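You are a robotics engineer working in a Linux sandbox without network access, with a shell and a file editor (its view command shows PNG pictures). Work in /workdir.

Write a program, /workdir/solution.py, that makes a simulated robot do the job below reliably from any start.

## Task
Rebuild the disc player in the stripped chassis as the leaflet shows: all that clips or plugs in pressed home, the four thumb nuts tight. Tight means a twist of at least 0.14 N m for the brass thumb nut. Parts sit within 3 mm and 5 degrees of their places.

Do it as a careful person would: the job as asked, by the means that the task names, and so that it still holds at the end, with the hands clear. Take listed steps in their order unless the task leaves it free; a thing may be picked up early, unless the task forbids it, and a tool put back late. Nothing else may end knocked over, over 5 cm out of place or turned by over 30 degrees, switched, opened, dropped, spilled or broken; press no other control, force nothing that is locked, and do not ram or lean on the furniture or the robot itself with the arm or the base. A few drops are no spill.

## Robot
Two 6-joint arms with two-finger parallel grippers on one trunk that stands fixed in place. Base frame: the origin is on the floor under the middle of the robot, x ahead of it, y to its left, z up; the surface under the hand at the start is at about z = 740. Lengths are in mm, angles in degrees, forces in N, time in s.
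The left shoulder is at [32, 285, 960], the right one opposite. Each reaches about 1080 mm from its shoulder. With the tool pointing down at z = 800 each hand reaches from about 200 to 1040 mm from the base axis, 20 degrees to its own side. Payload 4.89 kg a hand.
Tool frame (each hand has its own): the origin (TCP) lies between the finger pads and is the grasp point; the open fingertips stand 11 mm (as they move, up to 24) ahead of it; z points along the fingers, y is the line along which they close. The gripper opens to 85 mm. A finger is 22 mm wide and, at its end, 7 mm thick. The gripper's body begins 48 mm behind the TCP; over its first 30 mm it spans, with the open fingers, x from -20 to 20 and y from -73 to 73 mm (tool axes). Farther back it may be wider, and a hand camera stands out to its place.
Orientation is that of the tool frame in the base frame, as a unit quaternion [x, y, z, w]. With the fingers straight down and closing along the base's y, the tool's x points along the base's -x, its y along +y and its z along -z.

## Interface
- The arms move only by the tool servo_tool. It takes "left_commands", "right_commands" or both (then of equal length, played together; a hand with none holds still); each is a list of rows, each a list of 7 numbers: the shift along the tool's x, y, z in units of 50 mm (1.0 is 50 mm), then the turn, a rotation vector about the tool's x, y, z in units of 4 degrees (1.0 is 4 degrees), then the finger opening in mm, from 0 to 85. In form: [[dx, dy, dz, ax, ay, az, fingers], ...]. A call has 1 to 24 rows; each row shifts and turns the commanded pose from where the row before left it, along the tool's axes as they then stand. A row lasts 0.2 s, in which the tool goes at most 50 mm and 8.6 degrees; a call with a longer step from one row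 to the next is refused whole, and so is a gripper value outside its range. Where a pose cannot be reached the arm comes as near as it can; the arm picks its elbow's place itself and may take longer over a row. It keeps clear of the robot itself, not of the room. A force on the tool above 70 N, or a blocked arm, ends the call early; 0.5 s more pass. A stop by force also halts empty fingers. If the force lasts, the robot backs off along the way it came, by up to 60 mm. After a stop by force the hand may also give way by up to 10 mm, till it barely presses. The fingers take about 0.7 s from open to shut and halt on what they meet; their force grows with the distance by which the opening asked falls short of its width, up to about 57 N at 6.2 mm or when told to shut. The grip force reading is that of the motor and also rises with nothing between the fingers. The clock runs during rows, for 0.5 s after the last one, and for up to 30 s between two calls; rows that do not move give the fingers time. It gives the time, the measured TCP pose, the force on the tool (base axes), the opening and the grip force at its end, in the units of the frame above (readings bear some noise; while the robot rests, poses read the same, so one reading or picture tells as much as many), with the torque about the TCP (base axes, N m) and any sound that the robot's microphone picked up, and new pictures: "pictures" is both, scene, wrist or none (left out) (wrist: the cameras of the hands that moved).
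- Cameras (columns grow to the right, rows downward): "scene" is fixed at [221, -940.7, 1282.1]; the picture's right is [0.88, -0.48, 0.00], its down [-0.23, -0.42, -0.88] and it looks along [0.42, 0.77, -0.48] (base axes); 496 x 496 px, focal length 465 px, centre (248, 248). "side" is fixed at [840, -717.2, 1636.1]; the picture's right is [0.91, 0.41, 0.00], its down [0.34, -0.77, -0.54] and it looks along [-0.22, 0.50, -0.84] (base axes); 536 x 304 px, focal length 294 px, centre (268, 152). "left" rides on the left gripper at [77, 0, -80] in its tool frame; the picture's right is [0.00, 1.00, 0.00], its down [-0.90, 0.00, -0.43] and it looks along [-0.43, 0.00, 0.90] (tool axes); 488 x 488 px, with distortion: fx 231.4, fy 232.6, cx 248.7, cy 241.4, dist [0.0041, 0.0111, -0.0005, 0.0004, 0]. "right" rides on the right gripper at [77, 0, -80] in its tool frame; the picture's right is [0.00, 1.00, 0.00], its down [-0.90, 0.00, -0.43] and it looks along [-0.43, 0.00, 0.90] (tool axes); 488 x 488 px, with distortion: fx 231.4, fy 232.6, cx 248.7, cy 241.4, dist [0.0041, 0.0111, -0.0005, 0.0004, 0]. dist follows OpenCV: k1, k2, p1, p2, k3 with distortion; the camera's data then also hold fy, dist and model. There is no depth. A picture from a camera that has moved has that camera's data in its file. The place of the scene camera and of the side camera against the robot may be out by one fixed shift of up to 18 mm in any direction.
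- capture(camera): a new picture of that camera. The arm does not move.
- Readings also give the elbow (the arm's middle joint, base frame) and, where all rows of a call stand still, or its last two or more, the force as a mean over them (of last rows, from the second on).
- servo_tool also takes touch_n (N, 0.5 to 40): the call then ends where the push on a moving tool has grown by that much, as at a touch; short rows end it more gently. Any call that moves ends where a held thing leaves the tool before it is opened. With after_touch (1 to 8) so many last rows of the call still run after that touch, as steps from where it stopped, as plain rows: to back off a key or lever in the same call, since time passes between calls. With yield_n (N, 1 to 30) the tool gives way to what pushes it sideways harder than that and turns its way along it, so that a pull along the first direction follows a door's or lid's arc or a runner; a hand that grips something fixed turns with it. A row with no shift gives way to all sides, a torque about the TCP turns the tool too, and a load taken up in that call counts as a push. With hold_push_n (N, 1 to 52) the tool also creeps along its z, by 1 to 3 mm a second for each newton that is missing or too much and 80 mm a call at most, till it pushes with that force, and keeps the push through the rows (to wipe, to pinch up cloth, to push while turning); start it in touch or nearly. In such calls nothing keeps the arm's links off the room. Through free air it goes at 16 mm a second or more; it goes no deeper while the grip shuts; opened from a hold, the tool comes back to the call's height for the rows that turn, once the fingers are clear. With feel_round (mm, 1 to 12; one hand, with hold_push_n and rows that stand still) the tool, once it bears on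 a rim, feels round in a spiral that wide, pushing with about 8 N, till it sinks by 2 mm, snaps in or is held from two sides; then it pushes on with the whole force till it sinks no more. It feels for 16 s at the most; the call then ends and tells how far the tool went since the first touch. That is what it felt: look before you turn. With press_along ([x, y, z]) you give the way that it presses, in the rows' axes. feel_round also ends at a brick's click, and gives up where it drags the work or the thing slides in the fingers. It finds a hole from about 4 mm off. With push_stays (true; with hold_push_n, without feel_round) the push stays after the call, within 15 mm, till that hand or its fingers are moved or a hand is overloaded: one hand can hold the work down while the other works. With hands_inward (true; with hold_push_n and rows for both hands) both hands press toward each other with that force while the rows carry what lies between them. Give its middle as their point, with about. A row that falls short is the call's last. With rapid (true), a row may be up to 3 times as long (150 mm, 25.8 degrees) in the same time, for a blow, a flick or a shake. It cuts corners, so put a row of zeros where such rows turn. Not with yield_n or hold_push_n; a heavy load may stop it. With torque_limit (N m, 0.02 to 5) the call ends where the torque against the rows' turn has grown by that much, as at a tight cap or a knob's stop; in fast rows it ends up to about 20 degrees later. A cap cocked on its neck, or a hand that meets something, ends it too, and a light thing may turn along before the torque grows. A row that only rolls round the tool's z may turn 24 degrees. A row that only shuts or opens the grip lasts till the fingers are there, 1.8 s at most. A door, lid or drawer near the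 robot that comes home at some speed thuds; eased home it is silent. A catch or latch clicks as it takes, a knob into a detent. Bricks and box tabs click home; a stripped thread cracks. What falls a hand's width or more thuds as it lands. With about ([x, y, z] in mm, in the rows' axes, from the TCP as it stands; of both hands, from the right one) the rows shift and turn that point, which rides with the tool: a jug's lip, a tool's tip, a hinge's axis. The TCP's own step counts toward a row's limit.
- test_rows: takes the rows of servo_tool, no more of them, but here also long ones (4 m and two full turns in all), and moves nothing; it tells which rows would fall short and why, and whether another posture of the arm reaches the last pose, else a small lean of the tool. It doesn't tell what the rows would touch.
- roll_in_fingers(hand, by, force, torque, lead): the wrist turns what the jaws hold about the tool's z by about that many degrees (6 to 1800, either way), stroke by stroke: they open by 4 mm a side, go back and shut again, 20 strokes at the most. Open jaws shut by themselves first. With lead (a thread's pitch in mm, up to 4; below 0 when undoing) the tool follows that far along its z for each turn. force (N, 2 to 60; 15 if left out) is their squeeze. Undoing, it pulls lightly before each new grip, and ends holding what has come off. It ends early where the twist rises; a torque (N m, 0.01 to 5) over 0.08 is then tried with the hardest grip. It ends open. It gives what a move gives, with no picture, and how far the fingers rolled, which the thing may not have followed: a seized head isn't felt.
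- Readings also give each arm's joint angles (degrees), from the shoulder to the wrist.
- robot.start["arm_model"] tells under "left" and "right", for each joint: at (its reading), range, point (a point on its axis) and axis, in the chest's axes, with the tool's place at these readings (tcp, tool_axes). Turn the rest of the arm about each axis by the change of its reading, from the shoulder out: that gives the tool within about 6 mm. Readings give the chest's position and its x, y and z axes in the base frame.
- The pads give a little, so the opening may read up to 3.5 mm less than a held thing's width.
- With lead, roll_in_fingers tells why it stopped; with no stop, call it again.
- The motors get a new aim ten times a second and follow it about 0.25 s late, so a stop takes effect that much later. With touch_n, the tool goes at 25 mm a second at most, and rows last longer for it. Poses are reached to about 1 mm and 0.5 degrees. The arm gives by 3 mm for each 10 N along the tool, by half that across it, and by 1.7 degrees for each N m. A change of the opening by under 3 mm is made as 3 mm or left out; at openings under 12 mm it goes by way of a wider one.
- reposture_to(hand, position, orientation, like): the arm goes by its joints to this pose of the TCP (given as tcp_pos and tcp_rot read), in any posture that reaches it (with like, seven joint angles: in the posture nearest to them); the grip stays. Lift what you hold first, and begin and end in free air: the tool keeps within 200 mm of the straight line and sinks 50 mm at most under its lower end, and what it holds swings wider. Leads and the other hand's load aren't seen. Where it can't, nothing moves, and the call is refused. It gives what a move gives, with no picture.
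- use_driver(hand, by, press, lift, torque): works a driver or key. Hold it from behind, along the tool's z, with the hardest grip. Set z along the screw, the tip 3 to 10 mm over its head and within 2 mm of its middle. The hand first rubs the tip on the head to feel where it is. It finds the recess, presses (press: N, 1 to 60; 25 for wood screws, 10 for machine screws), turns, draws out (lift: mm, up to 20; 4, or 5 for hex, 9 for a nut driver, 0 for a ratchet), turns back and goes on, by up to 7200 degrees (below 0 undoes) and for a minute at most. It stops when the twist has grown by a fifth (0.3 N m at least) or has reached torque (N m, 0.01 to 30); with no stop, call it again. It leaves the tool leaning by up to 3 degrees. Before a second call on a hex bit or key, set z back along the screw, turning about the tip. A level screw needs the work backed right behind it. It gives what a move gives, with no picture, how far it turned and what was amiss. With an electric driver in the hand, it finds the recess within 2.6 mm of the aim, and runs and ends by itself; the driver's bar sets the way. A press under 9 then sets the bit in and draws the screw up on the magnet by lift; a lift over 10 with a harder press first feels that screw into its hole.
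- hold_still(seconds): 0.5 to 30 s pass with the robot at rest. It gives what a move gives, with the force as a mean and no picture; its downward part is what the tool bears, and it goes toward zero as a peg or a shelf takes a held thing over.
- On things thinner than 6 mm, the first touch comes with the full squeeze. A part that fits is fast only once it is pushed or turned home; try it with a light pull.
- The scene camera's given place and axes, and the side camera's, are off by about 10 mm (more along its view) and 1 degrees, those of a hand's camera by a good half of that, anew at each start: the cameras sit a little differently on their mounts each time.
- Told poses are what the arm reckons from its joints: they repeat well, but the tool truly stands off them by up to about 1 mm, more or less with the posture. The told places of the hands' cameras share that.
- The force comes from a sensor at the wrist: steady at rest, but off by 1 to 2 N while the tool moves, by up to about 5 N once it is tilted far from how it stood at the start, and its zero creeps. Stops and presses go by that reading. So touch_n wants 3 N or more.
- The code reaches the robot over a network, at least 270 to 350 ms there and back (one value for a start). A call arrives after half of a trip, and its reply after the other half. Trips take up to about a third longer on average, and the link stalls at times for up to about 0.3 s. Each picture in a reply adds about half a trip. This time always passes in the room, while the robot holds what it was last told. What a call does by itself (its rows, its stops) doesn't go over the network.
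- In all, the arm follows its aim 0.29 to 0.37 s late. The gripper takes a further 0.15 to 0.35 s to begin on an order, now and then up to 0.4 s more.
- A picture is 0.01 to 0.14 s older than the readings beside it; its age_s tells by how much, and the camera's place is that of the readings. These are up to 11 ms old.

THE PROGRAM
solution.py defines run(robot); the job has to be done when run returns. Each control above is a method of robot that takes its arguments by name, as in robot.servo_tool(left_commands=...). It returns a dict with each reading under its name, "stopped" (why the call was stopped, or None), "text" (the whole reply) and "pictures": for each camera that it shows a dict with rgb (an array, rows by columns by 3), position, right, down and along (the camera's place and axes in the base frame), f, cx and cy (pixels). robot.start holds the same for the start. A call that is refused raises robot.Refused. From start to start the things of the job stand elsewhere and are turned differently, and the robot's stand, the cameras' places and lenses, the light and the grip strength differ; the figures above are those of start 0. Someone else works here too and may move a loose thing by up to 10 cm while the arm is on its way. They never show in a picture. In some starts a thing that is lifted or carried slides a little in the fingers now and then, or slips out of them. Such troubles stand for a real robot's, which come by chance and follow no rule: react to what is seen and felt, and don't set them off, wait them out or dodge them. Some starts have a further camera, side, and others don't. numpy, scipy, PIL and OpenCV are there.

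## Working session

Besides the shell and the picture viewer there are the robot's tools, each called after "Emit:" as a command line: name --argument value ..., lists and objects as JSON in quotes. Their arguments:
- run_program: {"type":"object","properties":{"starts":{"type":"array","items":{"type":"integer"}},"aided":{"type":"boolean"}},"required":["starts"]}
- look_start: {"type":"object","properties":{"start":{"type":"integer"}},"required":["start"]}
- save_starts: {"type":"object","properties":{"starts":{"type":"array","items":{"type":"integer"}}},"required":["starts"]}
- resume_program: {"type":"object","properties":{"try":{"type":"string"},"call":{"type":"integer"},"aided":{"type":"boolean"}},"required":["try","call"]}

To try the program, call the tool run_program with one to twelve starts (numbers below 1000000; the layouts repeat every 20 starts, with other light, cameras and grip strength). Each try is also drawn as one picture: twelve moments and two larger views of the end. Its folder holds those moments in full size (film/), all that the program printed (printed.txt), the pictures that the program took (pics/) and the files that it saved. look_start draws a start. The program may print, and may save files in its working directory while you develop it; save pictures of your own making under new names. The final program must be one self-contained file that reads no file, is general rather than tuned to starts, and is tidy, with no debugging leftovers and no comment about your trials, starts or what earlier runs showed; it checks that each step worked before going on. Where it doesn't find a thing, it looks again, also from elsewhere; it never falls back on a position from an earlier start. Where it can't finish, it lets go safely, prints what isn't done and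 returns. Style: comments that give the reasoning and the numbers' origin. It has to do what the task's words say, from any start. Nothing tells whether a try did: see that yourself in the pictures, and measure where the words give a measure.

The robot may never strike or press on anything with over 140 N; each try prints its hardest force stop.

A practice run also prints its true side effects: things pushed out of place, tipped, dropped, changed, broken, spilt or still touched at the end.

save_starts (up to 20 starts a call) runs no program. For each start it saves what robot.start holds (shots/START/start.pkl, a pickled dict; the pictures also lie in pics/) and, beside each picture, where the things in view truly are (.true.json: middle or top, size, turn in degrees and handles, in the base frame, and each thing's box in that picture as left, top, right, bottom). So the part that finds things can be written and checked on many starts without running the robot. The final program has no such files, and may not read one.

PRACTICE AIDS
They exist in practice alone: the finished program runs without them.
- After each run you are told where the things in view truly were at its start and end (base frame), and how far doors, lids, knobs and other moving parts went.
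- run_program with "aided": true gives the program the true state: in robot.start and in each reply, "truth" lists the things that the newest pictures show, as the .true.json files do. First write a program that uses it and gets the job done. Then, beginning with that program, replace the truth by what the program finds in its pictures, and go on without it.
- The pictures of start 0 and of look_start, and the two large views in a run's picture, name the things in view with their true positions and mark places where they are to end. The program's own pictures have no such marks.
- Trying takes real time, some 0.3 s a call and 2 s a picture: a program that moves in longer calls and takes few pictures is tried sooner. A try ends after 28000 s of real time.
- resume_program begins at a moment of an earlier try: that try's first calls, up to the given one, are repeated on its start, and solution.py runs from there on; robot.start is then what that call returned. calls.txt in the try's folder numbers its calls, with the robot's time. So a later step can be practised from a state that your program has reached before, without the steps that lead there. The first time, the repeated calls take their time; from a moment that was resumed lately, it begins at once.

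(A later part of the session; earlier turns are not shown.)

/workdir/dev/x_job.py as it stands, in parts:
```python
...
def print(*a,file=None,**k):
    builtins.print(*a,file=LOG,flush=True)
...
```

View /workdir/view/a.png

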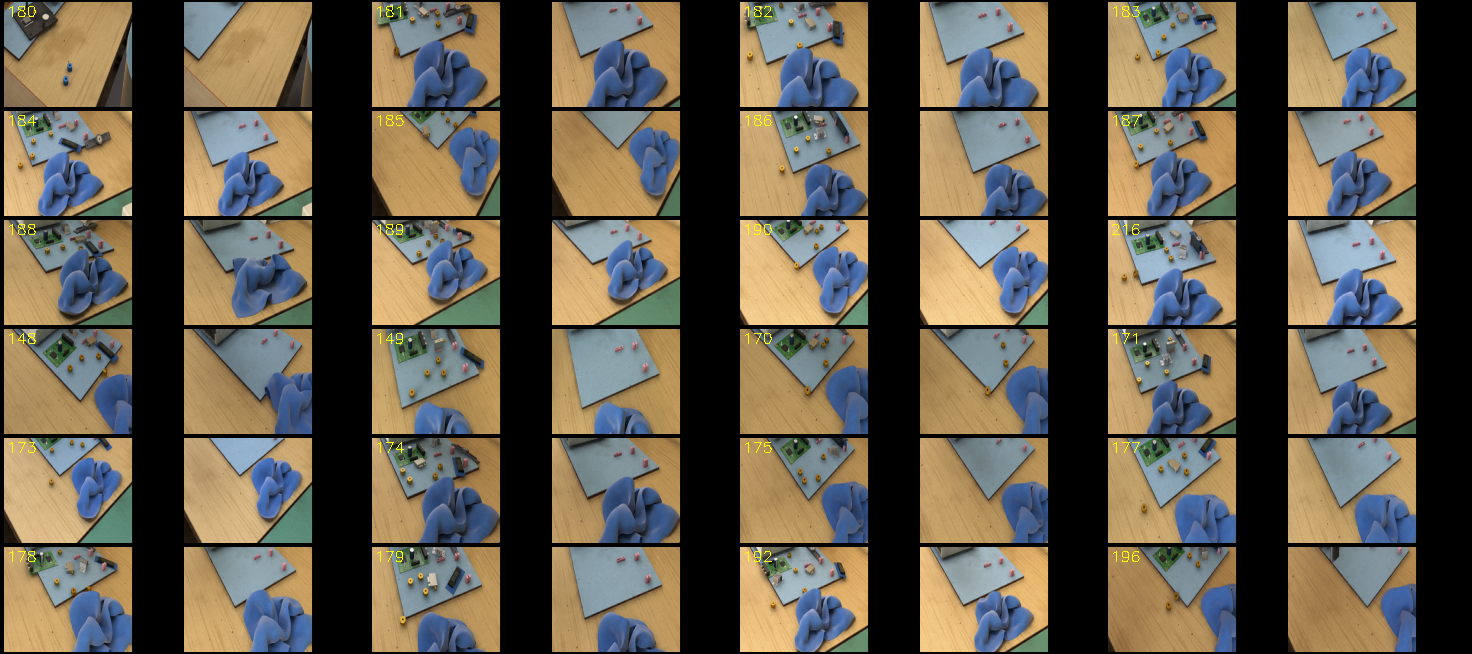

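View /workdir/runs/060_start188/film.png

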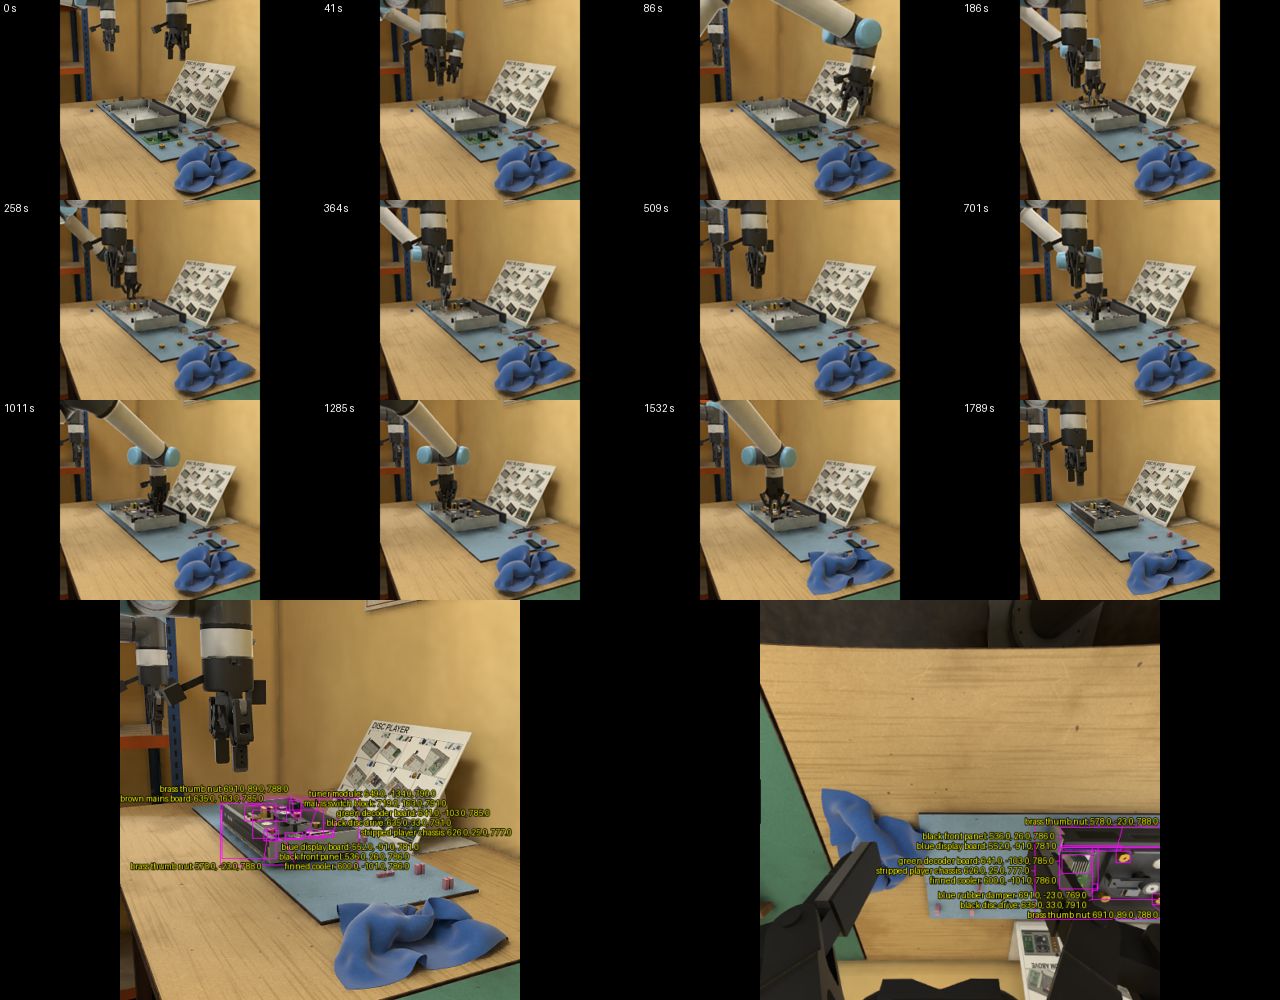

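```bash
cd /workdir; cmp solution.py data/solution_v11.py && echo same; python3 - <<'E'
import cv2,numpy as np,glob,os
tiles=[]
for d in sorted(glob.glob('runs/060_*'))+sorted(glob.glob('runs/047_*')):
    fs=sorted(glob.glob(d+'/film/*.png'));a,b=cv2.imread(fs[0]),cv2.imread(fs[-1]);h,w=a.shape[:2]
    t=np.hstack([cv2.resize(x[int(h*.62):,int(w*.35):],(180,105),interpolation=cv2.INTER_AREA) for x in (a,b)])
    cv2.putText(t,d[-3:],(2,14),0,0.5,(0,255,255),1);tiles.append(cv2.copyMakeBorder(t,2,2,4,4,0))
cv2.imwrite('view/a.png',np.vstack([np.hstack(tiles[i:i+4]) for i in range(0,24,4)]))
print(a.shape)
fs=[f for f in sorted(glob.glob('runs/060_start188/pics/*.png'),key=lambda f:int(os.path.basename(f).split('_')[0]))]
print([os.path.basename(f) for f in fs][-40:])
E
sed -n 356,386p runs/060_start188/calls.txt | tr '\n' ';'
```

```text
same
(400, 640, 3)
['343_right.png', '344_right.png', '351_right.png', '367_right.png', '368_right.png', '369_right.png', '376_right.png', '389_right.png', '390_right.png', '391_right.png', '398_right.png', '413_right.png', '415_right.png', '416_right.png', '424_right.png', '428_right.png', '429_right.png', '430_right.png', '437_right.png', '449_right.png', '450_right.png', '451_right.png', '458_right.png', '465_right.png', '467_right.png', '468_right.png', '477_right.png', '482_right.png', '485_right.png', '486_right.png', '487_right.png', '488_right.png', '489_right.png', '490_right.png', '491_right.png', '492_right.png', '498_right.png', '513_right.png', '514_right.png', '515_right.png']
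356 1354.7 s roll_in_fingers;357 1355.9 s servo_tool;358 1368.3 s roll_in_fingers;359 1369.9 s servo_tool;360 1376.6 s servo_tool;361 1380.0 s servo_tool;362 1382.3 s servo_tool;363 1384.8 s servo_tool;364 1387.0 s servo_tool;365 1388.2 s servo_tool;366 1390.2 s servo_tool;367 1392.2 s servo_tool;368 1398.2 s servo_tool;369 1399.6 s servo_tool;370 1402.8 s servo_tool;371 1404.8 s servo_tool;372 1407.5 s servo_tool;373 1409.3 s servo_tool;374 1411.1 s servo_tool;375 1416.3 s servo_tool;376 1418.1 s servo_tool;377 1420.0 s servo_tool;378 1422.5 s servo_tool;379 1424.8 s servo_tool;380 1426.8 s servo_tool;381 1432.5 s servo_tool;382 1434.8 s servo_tool;383 1436.8 s servo_tool;384 1439.0 s servo_tool;385 1469.2 s roll_in_fingers;386 1470.5 s servo_tool;
```

View /workdir/view/a.png

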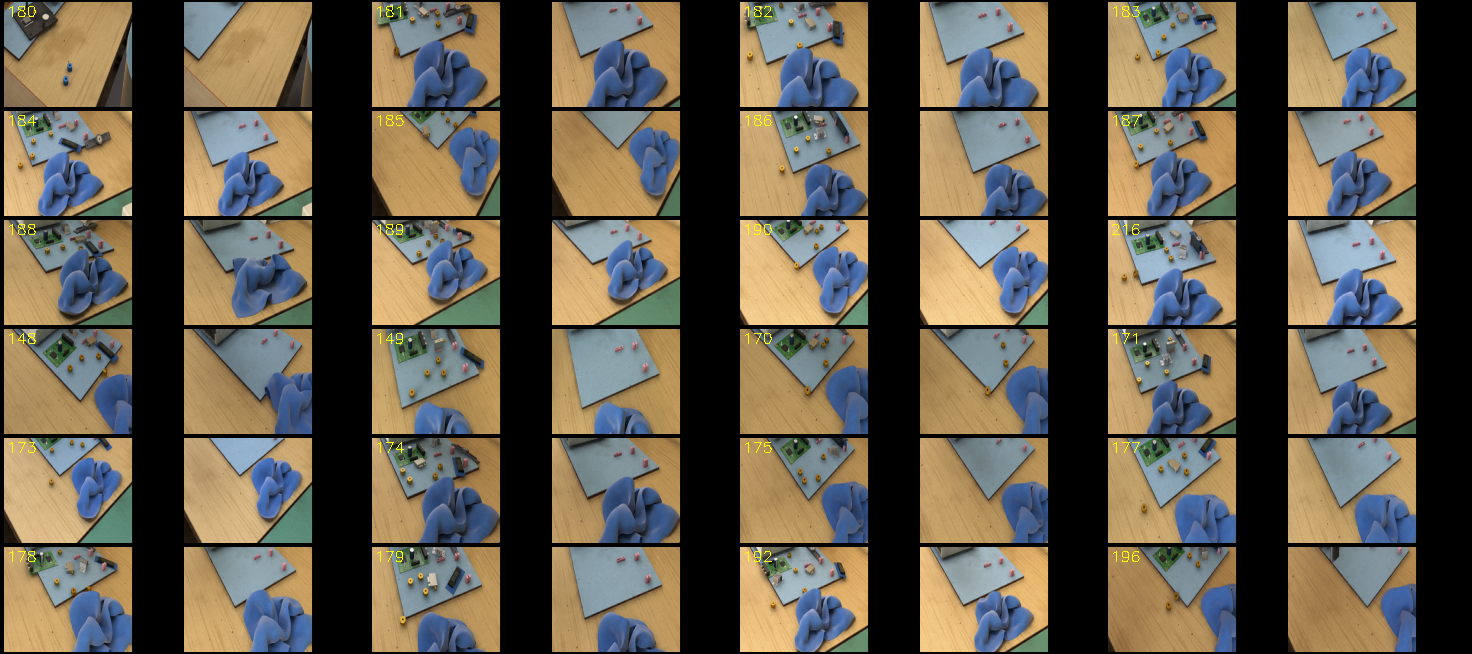

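```bash
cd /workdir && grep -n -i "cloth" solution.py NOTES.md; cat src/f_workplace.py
```

```text
# ---------------------------------------------------------------------------------------------
# The workplace as the program knows it, and ways through it
# ---------------------------------------------------------------------------------------------

CRUISE = 80  # height of the lowest point on long ways: the finished player is 65 mm high


@dataclass(eq=False)
class Part:
    kind: Kind
    place: object = None  # its pose; None while it has not been found
    home: bool = False

    @contextlib.contextmanager
    def supposed_at(self, place):
        """For planning a move ahead."""
        lying, self.place = self.place, place
        yield
        self.place = lying


def gap(tool, opening, things, limit, load=None):
    """The room left round the hand and its load (solid, pose in the tool), up to limit."""
    moving = [(hand(round(opening)), tool)] + ([(load[0], tool @ load[1])] if load else [])
    for one, other in itertools.product(moving, things):
        limit = clearance(one, other, limit)
        if limit < -2:
            break
    return limit


class Workplace:
    def __init__(self):
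        # The frame is where the chassis stood at first; the chassis itself is loose and may shift.
        self.frame = self.chassis = shift(650, 0, BENCH + MAT_THICKNESS)  # until it has been seen
        self.leaflet = LEAFLET_PLACE
        self.parts = [Part(KINDS[step.name]) for step in STEPS]
        self.misses, self.decoys, self.still_hands = [], [], []

    def note_miss(self, part):
        """What has thrice passed for a part from afar, but not from near by, is something else."""
        self.misses.append(part.place)
        if sum(part.kind.apart(part.place, place)[0] < 10 for place in self.misses) >= 3:
            self.decoys.append((part.kind.solid, part.place))

    def fixtures(self):
        return ([(solid, self.frame) for solid in (GROUND, HOLDERS, FURNITURE)]
                + [(CHASSIS, self.chassis), (LEAFLET, self.frame @ self.leaflet)])

    @contextlib.contextmanager
    def hand_at(self, tool, opening):
        """Counts one hand among the things, while the other one works beside it."""
        self.still_hands = [(hand(round(opening)), tool)]
        try:
            yield
        finally:
            self.still_hands = []

    def move_chassis(self, place):
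        for part in self.parts:
            if part.home:
                part.place = place @ inverse(self.chassis) @ part.place
        self.chassis = place

    def things(self, but=()):
        """All that is known to be there, as (solid, pose); the ground comes first."""
        parts = [(part.kind.solid, part.place) for part in self.parts
                 if part.place is not None and part not in but]
        return self.fixtures() + parts + self.still_hands

    def free_spot(self, side, but, rank=0):
        """The point on one half of the mat that has the most room round it; with a rank, the
        next best ones that lie elsewhere."""
        grid = itertools.product(range(-70, 161, 15), range(240, 391, 15))
        spots = apply(self.frame, [(x, side * y, 12) for x, y in grid])
        room = np.min([solid.distance(apply(inverse(place), spots))
                       for solid, place in self.things(but)[1:]], axis=0)
        # An open hand needs 90 mm, and the arms move most freely 650 mm ahead.
        merit = np.minimum(room, 90) - np.abs(spots[:, 0] - 650) / 20
        for _ in range(rank):
            merit[np.linalg.norm(spots - spots[merit.argmax()], axis=1) < 70] = -np.inf
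        return spots[merit.argmax()] - 12 * Z

    def reaches(self, arm, tool):
        """Whether the arm gets to this pose with its links clear of the furniture."""
        joints = arm.joints(tool)
        if joints is None:
            return False
        _, balls = arm.chain(joints)
        return all((solid.distance(apply(inverse(place), balls[:, :3])) >= balls[:, 3] + 8).all()
                   for solid, place in self.fixtures())

    def free(self, arm, tool, opening, things, room, load=None):
        """Whether the arm gets to this pose with so much room round the hand and its load."""
        return self.reaches(arm, tool) and gap(tool, opening, things, room, load) >= room

    def sweeps_clear(self, tool, *openings):
        """Whether the fingers can go from one opening to the other here, and catch on nothing."""
        between = np.arange(*sorted(openings), 10)[1:]
        return all(gap(tool, opening, self.things(), 1) >= 1 for opening in between)

    def aloft(self, arm, tool, load, height):
        """The pose lifted till all of hand and load is this far over the mat."""
        moving = [(hand(40), tool)] + ([(load[0], tool @ load[1])] if load else [])
        lowest = min(solid.bottom(place) for solid, place in moving)
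        lifted = moved(tool, Z * max(0, self.frame[2, 3] + height - lowest))
        inward = unit((arm.root - tool[:3, 3]) * (1, 1, 0))
        for distance in (0, 30, -30, 60, -60):  # a stretched or folded arm cannot go straight up
            if arm.joints(moved(lifted, inward * distance)) is not None:
                return moved(lifted, inward * distance)
        return lifted

    def route(self, arm, start, goal, *conditions):
        """Poses that lead from start to goal in free air, or None. Near the shelf the arm may
        have to go round by the middle of its half of the mat."""
        way = self.leg(arm, start, goal, *conditions)
        if way is None:
            hub = self.frame @ shift(40, arm.sign * 220, 190) @ DOWN
            there = self.leg(arm, start, hub, *conditions)
            on = there and self.leg(arm, hub, goal, *conditions)
            way = on and there + on
        return way

    def leg(self, arm, start, goal, opening, things, load=None):
        """Up, over and down. The middle part runs evenly in the joints, which keeps it inside
        their ranges."""
        near = apart(start, goal)[0] < 130
        for height, room in [(0, 12)] * int(near) + [(CRUISE, 2), (CRUISE + 70, 2)]:
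            up, over = (self.aloft(arm, end, load, height) for end in (start, goal))
            ends = arm.joints(up), arm.joints(over)
            if ends[0] is None or ends[1] is None:
                continue
            count = int(max(apart(up, over)[0] / 42, np.abs(ends[1] - ends[0]).max() / 7.5)) + 1
            middle = [arm.chain(joints)[0] for joints in np.linspace(*ends, count + 1)[1:-1]]
            halves = [a @ twist(step_of(inverse(a) @ b) * share)
                      for a, b in ((start, up), (over, goal)) if apart(a, b)[0] > 1
                      for share in (0.3, 0.6, 1.0)]
            if all(self.free(arm, each, opening, things, room, load) for each in halves + middle):
                # The arm lags its aim by about 0.3 s; a second row at a corner keeps it square.
                return ([up, up] * int(apart(start, up)[0] > 1) + middle
                        + [over, over] * int(apart(over, goal)[0] > 1) + [goal])
        return None
```

```bash
cd /workdir && ls && cmp solution.py data/solution_v11.py && wc -l src/*.py && grep -n "def " src/f_workplace.py src/h_handling.py src/g_looking.py
```

```text
data
dev
pics
runs
shots
solution.py
src
start0
t_tri.py
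t_truth.py
view
   259 src/a_geometry.py
   145 src/b_models.py
   218 src/bb_kinds.py
   301 src/c_vision.py
   398 src/d_search.py
   178 src/e_arm.py
   142 src/f_workplace.py
   191 src/g_looking.py
   381 src/h_handling.py
   211 src/i_fitting.py
   164 src/j_job.py
  2588 total
src/f_workplace.py:15:    def supposed_at(self, place):
src/f_workplace.py:22:def gap(tool, opening, things, limit, load=None):
src/f_workplace.py:33:    def __init__(self):
src/f_workplace.py:40:    def note_miss(self, part):
src/f_workplace.py:46:    def fixtures(self):
src/f_workplace.py:51:    def hand_at(self, tool, opening):
src/f_workplace.py:59:    def move_chassis(self, place):
src/f_workplace.py:65:    def things(self, but=()):
src/f_workplace.py:71:    def free_spot(self, side, but, rank=0):
src/f_workplace.py:84:    def reaches(self, arm, tool):
src/f_workplace.py:93:    def free(self, arm, tool, opening, things, room, load=None):
src/f_workplace.py:97:    def sweeps_clear(self, tool, *openings):
src/f_workplace.py:102:    def aloft(self, arm, tool, load, height):
src/f_workplace.py:113:    def route(self, arm, start, goal, *conditions):
src/f_workplace.py:124:    def leg(self, arm, start, goal, opening, things, load=None):
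src/h_handling.py:16:    def admits(self, grip):
src/h_handling.py:34:    def tool(self):
src/h_handling.py:39:def cheapest(plans):
src/h_handling.py:43:def back(tool, distance):
src/h_handling.py:48:    def strain(self, arm, tool):
src/h_handling.py:57:    def clears_ground(self, tool, opening):
src/h_handling.py:61:    def room_to_open(self, arm, tool, width, things, slacks=(6, 4, 2.5, 1.5)):
src/h_handling.py:80:    def ways(self, part, goals, shunned, shallower, arms):
src/h_handling.py:100:    def plan(self, part, goals, shunned=(), shallower=0, arms=()):
src/h_handling.py:107:        def leaving(arm, grip, goal):
src/h_handling.py:124:    def plan_at_any_depth(self, part, goals, shunned=(), arms=()):
src/h_handling.py:128:    def resting_places(self, part, rank=0):
src/h_handling.py:144:    def plan_handover(self, part, seats, shunned):
src/h_handling.py:160:    def touches(self, part, heading, things):
src/h_handling.py:168:        def backed_out(tip, yaw, aside, way, room):
src/h_handling.py:185:    def plan_shove(self, part, shunned):
src/h_handling.py:192:        def room(way, things, limit):
src/h_handling.py:219:    def shove(self, plan):
src/h_handling.py:234:    def close_views(self, plan, aslant=(-60, 0, -55)):
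src/h_handling.py:252:    def close_look(self, plan):
src/h_handling.py:283:    def grasp(self, plan):
src/h_handling.py:298:    def take(self, plan):
src/h_handling.py:309:    def take_over(self, plan):
src/h_handling.py:323:    def hand_over(self, plan):
src/h_handling.py:340:    def see_held(self, plan, view):
src/h_handling.py:361:    def bring_over(self, plan, place, height):
src/h_handling.py:369:    def put_down(self, plan, place, short):
src/h_handling.py:378:    def let_go(self, plan):
src/g_looking.py:9:def missing(parts):
src/g_looking.py:14:    def __init__(self, robot):
src/g_looking.py:19:    def travel(self, arm, goal, jaw=None, load=None, but=(), look=False):
src/g_looking.py:40:    def can_go(self, arm, tool, jaw, room):
src/g_looking.py:46:    def park(self, arm):
src/g_looking.py:51:    def look_from(self, arm, camera, yaw=0, tilt=12, jaw=85, target=None):
src/g_looking.py:69:    def look_at(self, arm, point, offsets, height=200, tilt=12):
src/g_looking.py:77:    def get_bearings(self, arm):
src/g_looking.py:99:    def overview(self, arm, place):
src/g_looking.py:103:    def see_chassis(self, arm):
src/g_looking.py:115:    def sweep(self, arm, height=220, offset=0):
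src/g_looking.py:123:    def find(self, parts, views, area, fallen=False, hints=()):
src/g_looking.py:148:    def look_round(self, parts, point, hints=()):
src/g_looking.py:157:    def look_along(self, parts, side, height):
src/g_looking.py:160:    def searches(self, parts, height):
src/g_looking.py:168:    def survey(self):
```

```bash
cd /workdir && cat src/f_workplace.py src/g_looking.py
```

```text
# ---------------------------------------------------------------------------------------------
# The workplace as the program knows it, and ways through it
# ---------------------------------------------------------------------------------------------

CRUISE = 80  # height of the lowest point on long ways: the finished player is 65 mm high


@dataclass(eq=False)
class Part:
    kind: Kind
    place: object = None  # its pose; None while it has not been found
    home: bool = False

    @contextlib.contextmanager
    def supposed_at(self, place):
        """For planning a move ahead."""
        lying, self.place = self.place, place
        yield
        self.place = lying


def gap(tool, opening, things, limit, load=None):
    """The room left round the hand and its load (solid, pose in the tool), up to limit."""
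    moving = [(hand(round(opening)), tool)] + ([(load[0], tool @ load[1])] if load else [])
    for one, other in itertools.product(moving, things):
        limit = clearance(one, other, limit)
        if limit < -2:
            break
    return limit


class Workplace:
    def __init__(self):
        # The frame is where the chassis stood at first; the chassis itself is loose and may shift.
        self.frame = self.chassis = shift(650, 0, BENCH + MAT_THICKNESS)  # until it has been seen
        self.leaflet = LEAFLET_PLACE
        self.parts = [Part(KINDS[step.name]) for step in STEPS]
        self.misses, self.decoys, self.still_hands = [], [], []

    def note_miss(self, part):
        """What has thrice passed for a part from afar, but not from near by, is something else."""
        self.misses.append(part.place)
        if sum(part.kind.apart(part.place, place)[0] < 10 for place in self.misses) >= 3:
            self.decoys.append((part.kind.solid, part.place))

    def fixtures(self):
        return ([(solid, self.frame) for solid in (GROUND, HOLDERS, FURNITURE)]
                + [(CHASSIS, self.chassis), (LEAFLET, self.frame @ self.leaflet)])

    @contextlib.contextmanager
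    def hand_at(self, tool, opening):
        """Counts one hand among the things, while the other one works beside it."""
        self.still_hands = [(hand(round(opening)), tool)]
        try:
            yield
        finally:
            self.still_hands = []

    def move_chassis(self, place):
        for part in self.parts:
            if part.home:
                part.place = place @ inverse(self.chassis) @ part.place
        self.chassis = place

    def things(self, but=()):
        """All that is known to be there, as (solid, pose); the ground comes first."""
        parts = [(part.kind.solid, part.place) for part in self.parts
                 if part.place is not None and part not in but]
        return self.fixtures() + parts + self.still_hands

    def free_spot(self, side, but, rank=0):
        """The point on one half of the mat that has the most room round it; with a rank, the
        next best ones that lie elsewhere."""
        grid = itertools.product(range(-70, 161, 15), range(240, 391, 15))
        spots = apply(self.frame, [(x, side * y, 12) for x, y in grid])
        room = np.min([solid.distance(apply(inverse(place), spots))
                       for solid, place in self.things(but)[1:]], axis=0)
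        # An open hand needs 90 mm, and the arms move most freely 650 mm ahead.
        merit = np.minimum(room, 90) - np.abs(spots[:, 0] - 650) / 20
        for _ in range(rank):
            merit[np.linalg.norm(spots - spots[merit.argmax()], axis=1) < 70] = -np.inf
        return spots[merit.argmax()] - 12 * Z

    def reaches(self, arm, tool):
        """Whether the arm gets to this pose with its links clear of the furniture."""
        joints = arm.joints(tool)
        if joints is None:
            return False
        _, balls = arm.chain(joints)
        return all((solid.distance(apply(inverse(place), balls[:, :3])) >= balls[:, 3] + 8).all()
                   for solid, place in self.fixtures())

    def free(self, arm, tool, opening, things, room, load=None):
        """Whether the arm gets to this pose with so much room round the hand and its load."""
        return self.reaches(arm, tool) and gap(tool, opening, things, room, load) >= room

    def sweeps_clear(self, tool, *openings):
        """Whether the fingers can go from one opening to the other here, and catch on nothing."""
        between = np.arange(*sorted(openings), 10)[1:]
        return all(gap(tool, opening, self.things(), 1) >= 1 for opening in between)

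    def aloft(self, arm, tool, load, height):
        """The pose lifted till all of hand and load is this far over the mat."""
        moving = [(hand(40), tool)] + ([(load[0], tool @ load[1])] if load else [])
        lowest = min(solid.bottom(place) for solid, place in moving)
        lifted = moved(tool, Z * max(0, self.frame[2, 3] + height - lowest))
        inward = unit((arm.root - tool[:3, 3]) * (1, 1, 0))
        for distance in (0, 30, -30, 60, -60):  # a stretched or folded arm cannot go straight up
            if arm.joints(moved(lifted, inward * distance)) is not None:
                return moved(lifted, inward * distance)
        return lifted

    def route(self, arm, start, goal, *conditions):
        """Poses that lead from start to goal in free air, or None. Near the shelf the arm may
        have to go round by the middle of its half of the mat."""
        way = self.leg(arm, start, goal, *conditions)
        if way is None:
            hub = self.frame @ shift(40, arm.sign * 220, 190) @ DOWN
            there = self.leg(arm, start, hub, *conditions)
            on = there and self.leg(arm, hub, goal, *conditions)
            way = on and there + on
        return way

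    def leg(self, arm, start, goal, opening, things, load=None):
        """Up, over and down. The middle part runs evenly in the joints, which keeps it inside
        their ranges."""
        near = apart(start, goal)[0] < 130
        for height, room in [(0, 12)] * int(near) + [(CRUISE, 2), (CRUISE + 70, 2)]:
            up, over = (self.aloft(arm, end, load, height) for end in (start, goal))
            ends = arm.joints(up), arm.joints(over)
            if ends[0] is None or ends[1] is None:
                continue
            count = int(max(apart(up, over)[0] / 42, np.abs(ends[1] - ends[0]).max() / 7.5)) + 1
            middle = [arm.chain(joints)[0] for joints in np.linspace(*ends, count + 1)[1:-1]]
            halves = [a @ twist(step_of(inverse(a) @ b) * share)
                      for a, b in ((start, up), (over, goal)) if apart(a, b)[0] > 1
                      for share in (0.3, 0.6, 1.0)]
            if all(self.free(arm, each, opening, things, room, load) for each in halves + middle):
                # The arm lags its aim by about 0.3 s; a second row at a corner keeps it square.
                return ([up, up] * int(apart(start, up)[0] > 1) + middle
                        + [over, over] * int(apart(over, goal)[0] > 1) + [goal])
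        return None
# ---------------------------------------------------------------------------------------------
# Looking round: the chassis, the cameras' seats and the loose parts
# ---------------------------------------------------------------------------------------------

# Where loose parts are looked for, in the player's frame: left of the chassis, right, behind.
AREAS = {1: ((-340, 130), (300, 530)), -1: ((-340, -530), (300, -130)), 0: ((90, -280), (240, 320))}


def missing(parts):
    return [part for part in parts if part.place is None]


class Looking:
    def __init__(self, robot):
        self.robot, self.room = robot, Workplace()
        self.arms = {arm.sign: arm for arm in (Arm(robot, "left"), Arm(robot, "right"))}
        self.active = None

    def travel(self, arm, goal, jaw=None, load=None, but=(), look=False):
        """Takes an arm to a pose through free air. But for a handover, only one arm at a time is
        over the bench."""
        if self.active not in (None, arm) and not self.room.still_hands:
            self.park(self.active)
        self.active = arm
        opening = arm.opening if jaw is None else jaw
        if not all(self.room.sweeps_clear(each, arm.opening, opening) for each in (arm.aim, goal)):
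            self.travel(arm, self.room.aloft(arm, arm.aim, None, CRUISE))
            arm.move([], jaw, rest=1)
        way = self.room.route(arm, arm.aim, goal, min(opening, 85), self.room.things(but), load)
        if way is None:
            raise Trouble("no free way for the arm")
        if load:  # it comes down by feel, since things may have been moved
            arrived = (arm.move(way[:-1], stride=30)
                       and arm.move([goal], stride=5, rest=1, look=look, touch_n=12))
        else:
            arrived = arm.move(way, jaw, rest=1, look=look)
        if not arrived:
            raise Trouble("the arm was stopped on its way")

    def can_go(self, arm, tool, jaw, room):
        """Whether the empty hand has a way to this pose, and so much room round it there."""
        things = self.room.things()
        return (self.room.free(arm, tool, jaw, things, room)
                and self.room.route(arm, arm.aim, tool, jaw, things) is not None)

    def park(self, arm):
        self.active = None
        self.travel(arm, shift(400, arm.sign * 330, 1000) @ DOWN)
        self.active = None

    def look_from(self, arm, camera, yaw=0, tilt=12, jaw=85, target=None):
        """A view with the camera at or near this point of the player's frame, or None. A target
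        has to lie well inside the picture, which reaches 46 degrees from its middle.

        The camera looks 25 degrees toward the fingers, so a tool tilted by 12 degrees sees what
        lies under it best; where that is too far out, the tool leans the other way."""
        frame, nearer = self.room.frame, range(0, -91 if target is None else -181, -30)
        options = itertools.product((0, -12, -24, -36), nearer, (0, -30, -60, -90, 30))
        for lean, dx, dy in sorted(options, key=lambda each: np.hypot(*each[1:]) - 2 * each[0]):
            tool = frame @ turn(Z, yaw) @ turn(Y, tilt + lean) @ DOWN
            spot, eye = apply(frame, np.add(camera, (dx, arm.sign * dy, 0))), tool @ arm.eye.on_tool
            tool = moved(tool, spot - eye[:3, 3])
            shown = target is None or angle(unit(target - spot), eye[:3, 2]) < 43
            if shown and self.can_go(arm, tool, jaw, 8):
                self.travel(arm, tool, jaw, look=True)
                return arm.view()
        return None

    def look_at(self, arm, point, offsets, height=200, tilt=12):
        """Views of the mat under a point, from a height over it and at these level offsets."""
        x, y, _ = apply(inverse(self.room.frame), point)
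        target = apply(self.room.frame, (x, y, 0))
        views = [self.look_from(arm, (x + dx, y + dy, height), tilt=tilt, target=target)
                 for dx, dy in offsets]
        return [view for view in views if view]

    def get_bearings(self, arm):
        """Finds the chassis and corrects the arm's camera by it. Returns the views taken."""
        start = self.robot.start
        views = [View(start["pictures"][arm.side], arm.eye, start[arm.side + "_opening"])]
        for x, y in ((590, 60), (500, 0), (680, 0), (590, 200)):  # where both arms can work
            self.travel(arm, shift(x, arm.sign * y, BENCH + 300) @ DOWN, 85, look=True)
            views.append(arm.view())
            find_fingers(arm.eye, views[-2:])
            frame, worth = find_chassis(views[-1:])
            if worth > 0.24:  # a chassis scores over 0.3
                break
        else:
            raise Trouble("the chassis was not found")
        self.room.frame = self.room.chassis = frame
        for x, y, yaw, tilt, jaw in ((-90, 20, 0, 0, 60), (-20, 160, -75, 0, 25),
                                     (0, -30, 75, 0, 85), (-140, 120, 0, -12, 85)):
            views.append(self.look_from(arm, (x, arm.sign * y, 200), arm.sign * yaw, tilt, jaw))
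        views = [view for view in views[1:] if view]
        self.room.frame = self.room.chassis = calibrate(arm.eye, views, frame)[0]
        find_cast(arm.eye, views, self.room.frame)
        return views

    def overview(self, arm, place):
        """Two views of a place from in front and above."""
        return self.look_at(arm, place[:3, 3], [(-110, -110), (-110, 110)], tilt=0)

    def see_chassis(self, arm):
        """Finds the chassis anew from above, in case it has been shifted."""
        room = self.room
        views = self.look_at(arm, room.chassis[:3, 3], [(-60, -60), (-60, 60)], 260)
        parts = [(part.kind.solid, inverse(room.chassis) @ part.place)
                 for part in room.parts if part.home]
        for guess in (room.chassis, find_chassis(views)[0]) if views else ():
            place, worth = fit_chassis(guess, views, (14, 6), parts)
            if worth > 0.3:
                room.move_chassis(place)
                break

    def sweep(self, arm, height=220, offset=0):
        """Views that show each spot on an arm's side of the bench from two places or more."""
        stations = [(-240, 270), (-100, 270), (40, 270), (110, 120 + 40 * arm.sign), (180, 270),
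                    (180, 400), (40, 400), (-100, 400), (-240, 400)]
        views = [self.look_from(arm, (x + offset, arm.sign * (y - offset), height))
                 for x, y in stations]
        return [view for view in views if view]

    def find(self, parts, views, area, fallen=False, hints=()):
        """Looks for these parts in an area of the player's frame and near the hinted poses, and
        notes those that show. For the bench the chassis is blanked out of the pictures; if they
        may have fallen, its inside is searched as well, and they may lie askew."""
        if not views:
            return
        room, hiders = self.room, [(LEAFLET, self.room.frame @ self.room.leaflet)]
        outside = Relief(views, room.frame, area, hiders + [(CHASSIS, room.chassis)])
        ways = [(outside, on_the_bench)]
        if fallen:
            whole = Relief(views, room.frame, area, hiders)
            ways += [(whole, in_the_chassis), (whole, askew)]
        for kind in KINDS.values():
            wanted = [part for part in missing(parts) if part.kind is kind]
            if not wanted:
                continue
            things = [each for each in room.things() if each[0] not in (GROUND, FURNITURE)]
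            covers = [each for each in things if each[0] is not HOLDERS]
            lists = [candidates(kind, [*kind.rests, *kind.falls * fallen], relief,
                                stances(kind, relief, relief.heights(covers)), len(wanted) + 8)
                     for relief, stances in ways]
            found = search(kind, len(wanted), lists + [[hints]], views, things + room.decoys)
            for part, place in zip(wanted, found):
                part.place = place

    def look_round(self, parts, point, hints=()):
        """Looks for these parts within 130 mm of a point: a thing is moved by 100 mm at most.
        The panel's two ends show together only from farther off."""
        x, y, _ = apply(inverse(self.room.frame), point)
        scale = 1.7 if missing(parts)[0].kind.solid is PANEL else 1
        offsets = scale * np.array([(-70, -35), (-70, 35), (50, 60), (50, -60)])
        views = self.look_at(self.arms[1 if y > 0 else -1], point, offsets, scale * 200)
        self.find(parts, views, ((x - 130, y - 130), (x + 130, y + 130)), True, hints)

    def look_along(self, parts, side, height):
        self.find(parts, self.sweep(self.arms[side], height, 35), AREAS[side], True)

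    def searches(self, parts, height):
        """Looks for these parts that together cover the bench, from other places than the
        survey's. Each is a function, to be called while a part is still missing."""
        points = [(130, 130, 0), (130, -90, 0), (0, 90, 0), (0, -90, 0), (-190, 0, 0)]
        return ([functools.partial(self.look_along, parts, side, height) for side in self.arms]
                + [functools.partial(self.look_round, parts, point)
                   for point in apply(self.room.frame, points)])

    def survey(self):
        """Finds the chassis, the leaflet and the loose parts."""
        room, swept = self.room, {0: []}
        self.park(self.arms[-1])
        for side, arm in self.arms.items():
            swept[0] += self.get_bearings(arm)
            swept[side] = self.sweep(arm)
        for side in self.arms:  # a sweep's rear and inner views show what is behind the chassis
            for view in swept[side]:
                x, y, _ = apply(inverse(room.frame), view.camera[:3, 3])
                if x - side * y / 2 > -130:
                    swept[0].append(view)
        leaflet, worth = find_leaflet(swept[0], room.frame)
        if worth > 0.4:
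            room.leaflet = inverse(room.frame) @ leaflet
        for side in (0, 1, -1):
            expected = [part for part in room.parts if part.kind.side == side]
            self.find(expected, swept[side], AREAS[side])
        for side in (1, -1):
            if missing(room.parts):
                self.find(room.parts, swept[side], AREAS[side])
        for look in self.searches(room.parts, 170):
            if missing(room.parts):
                look()
```

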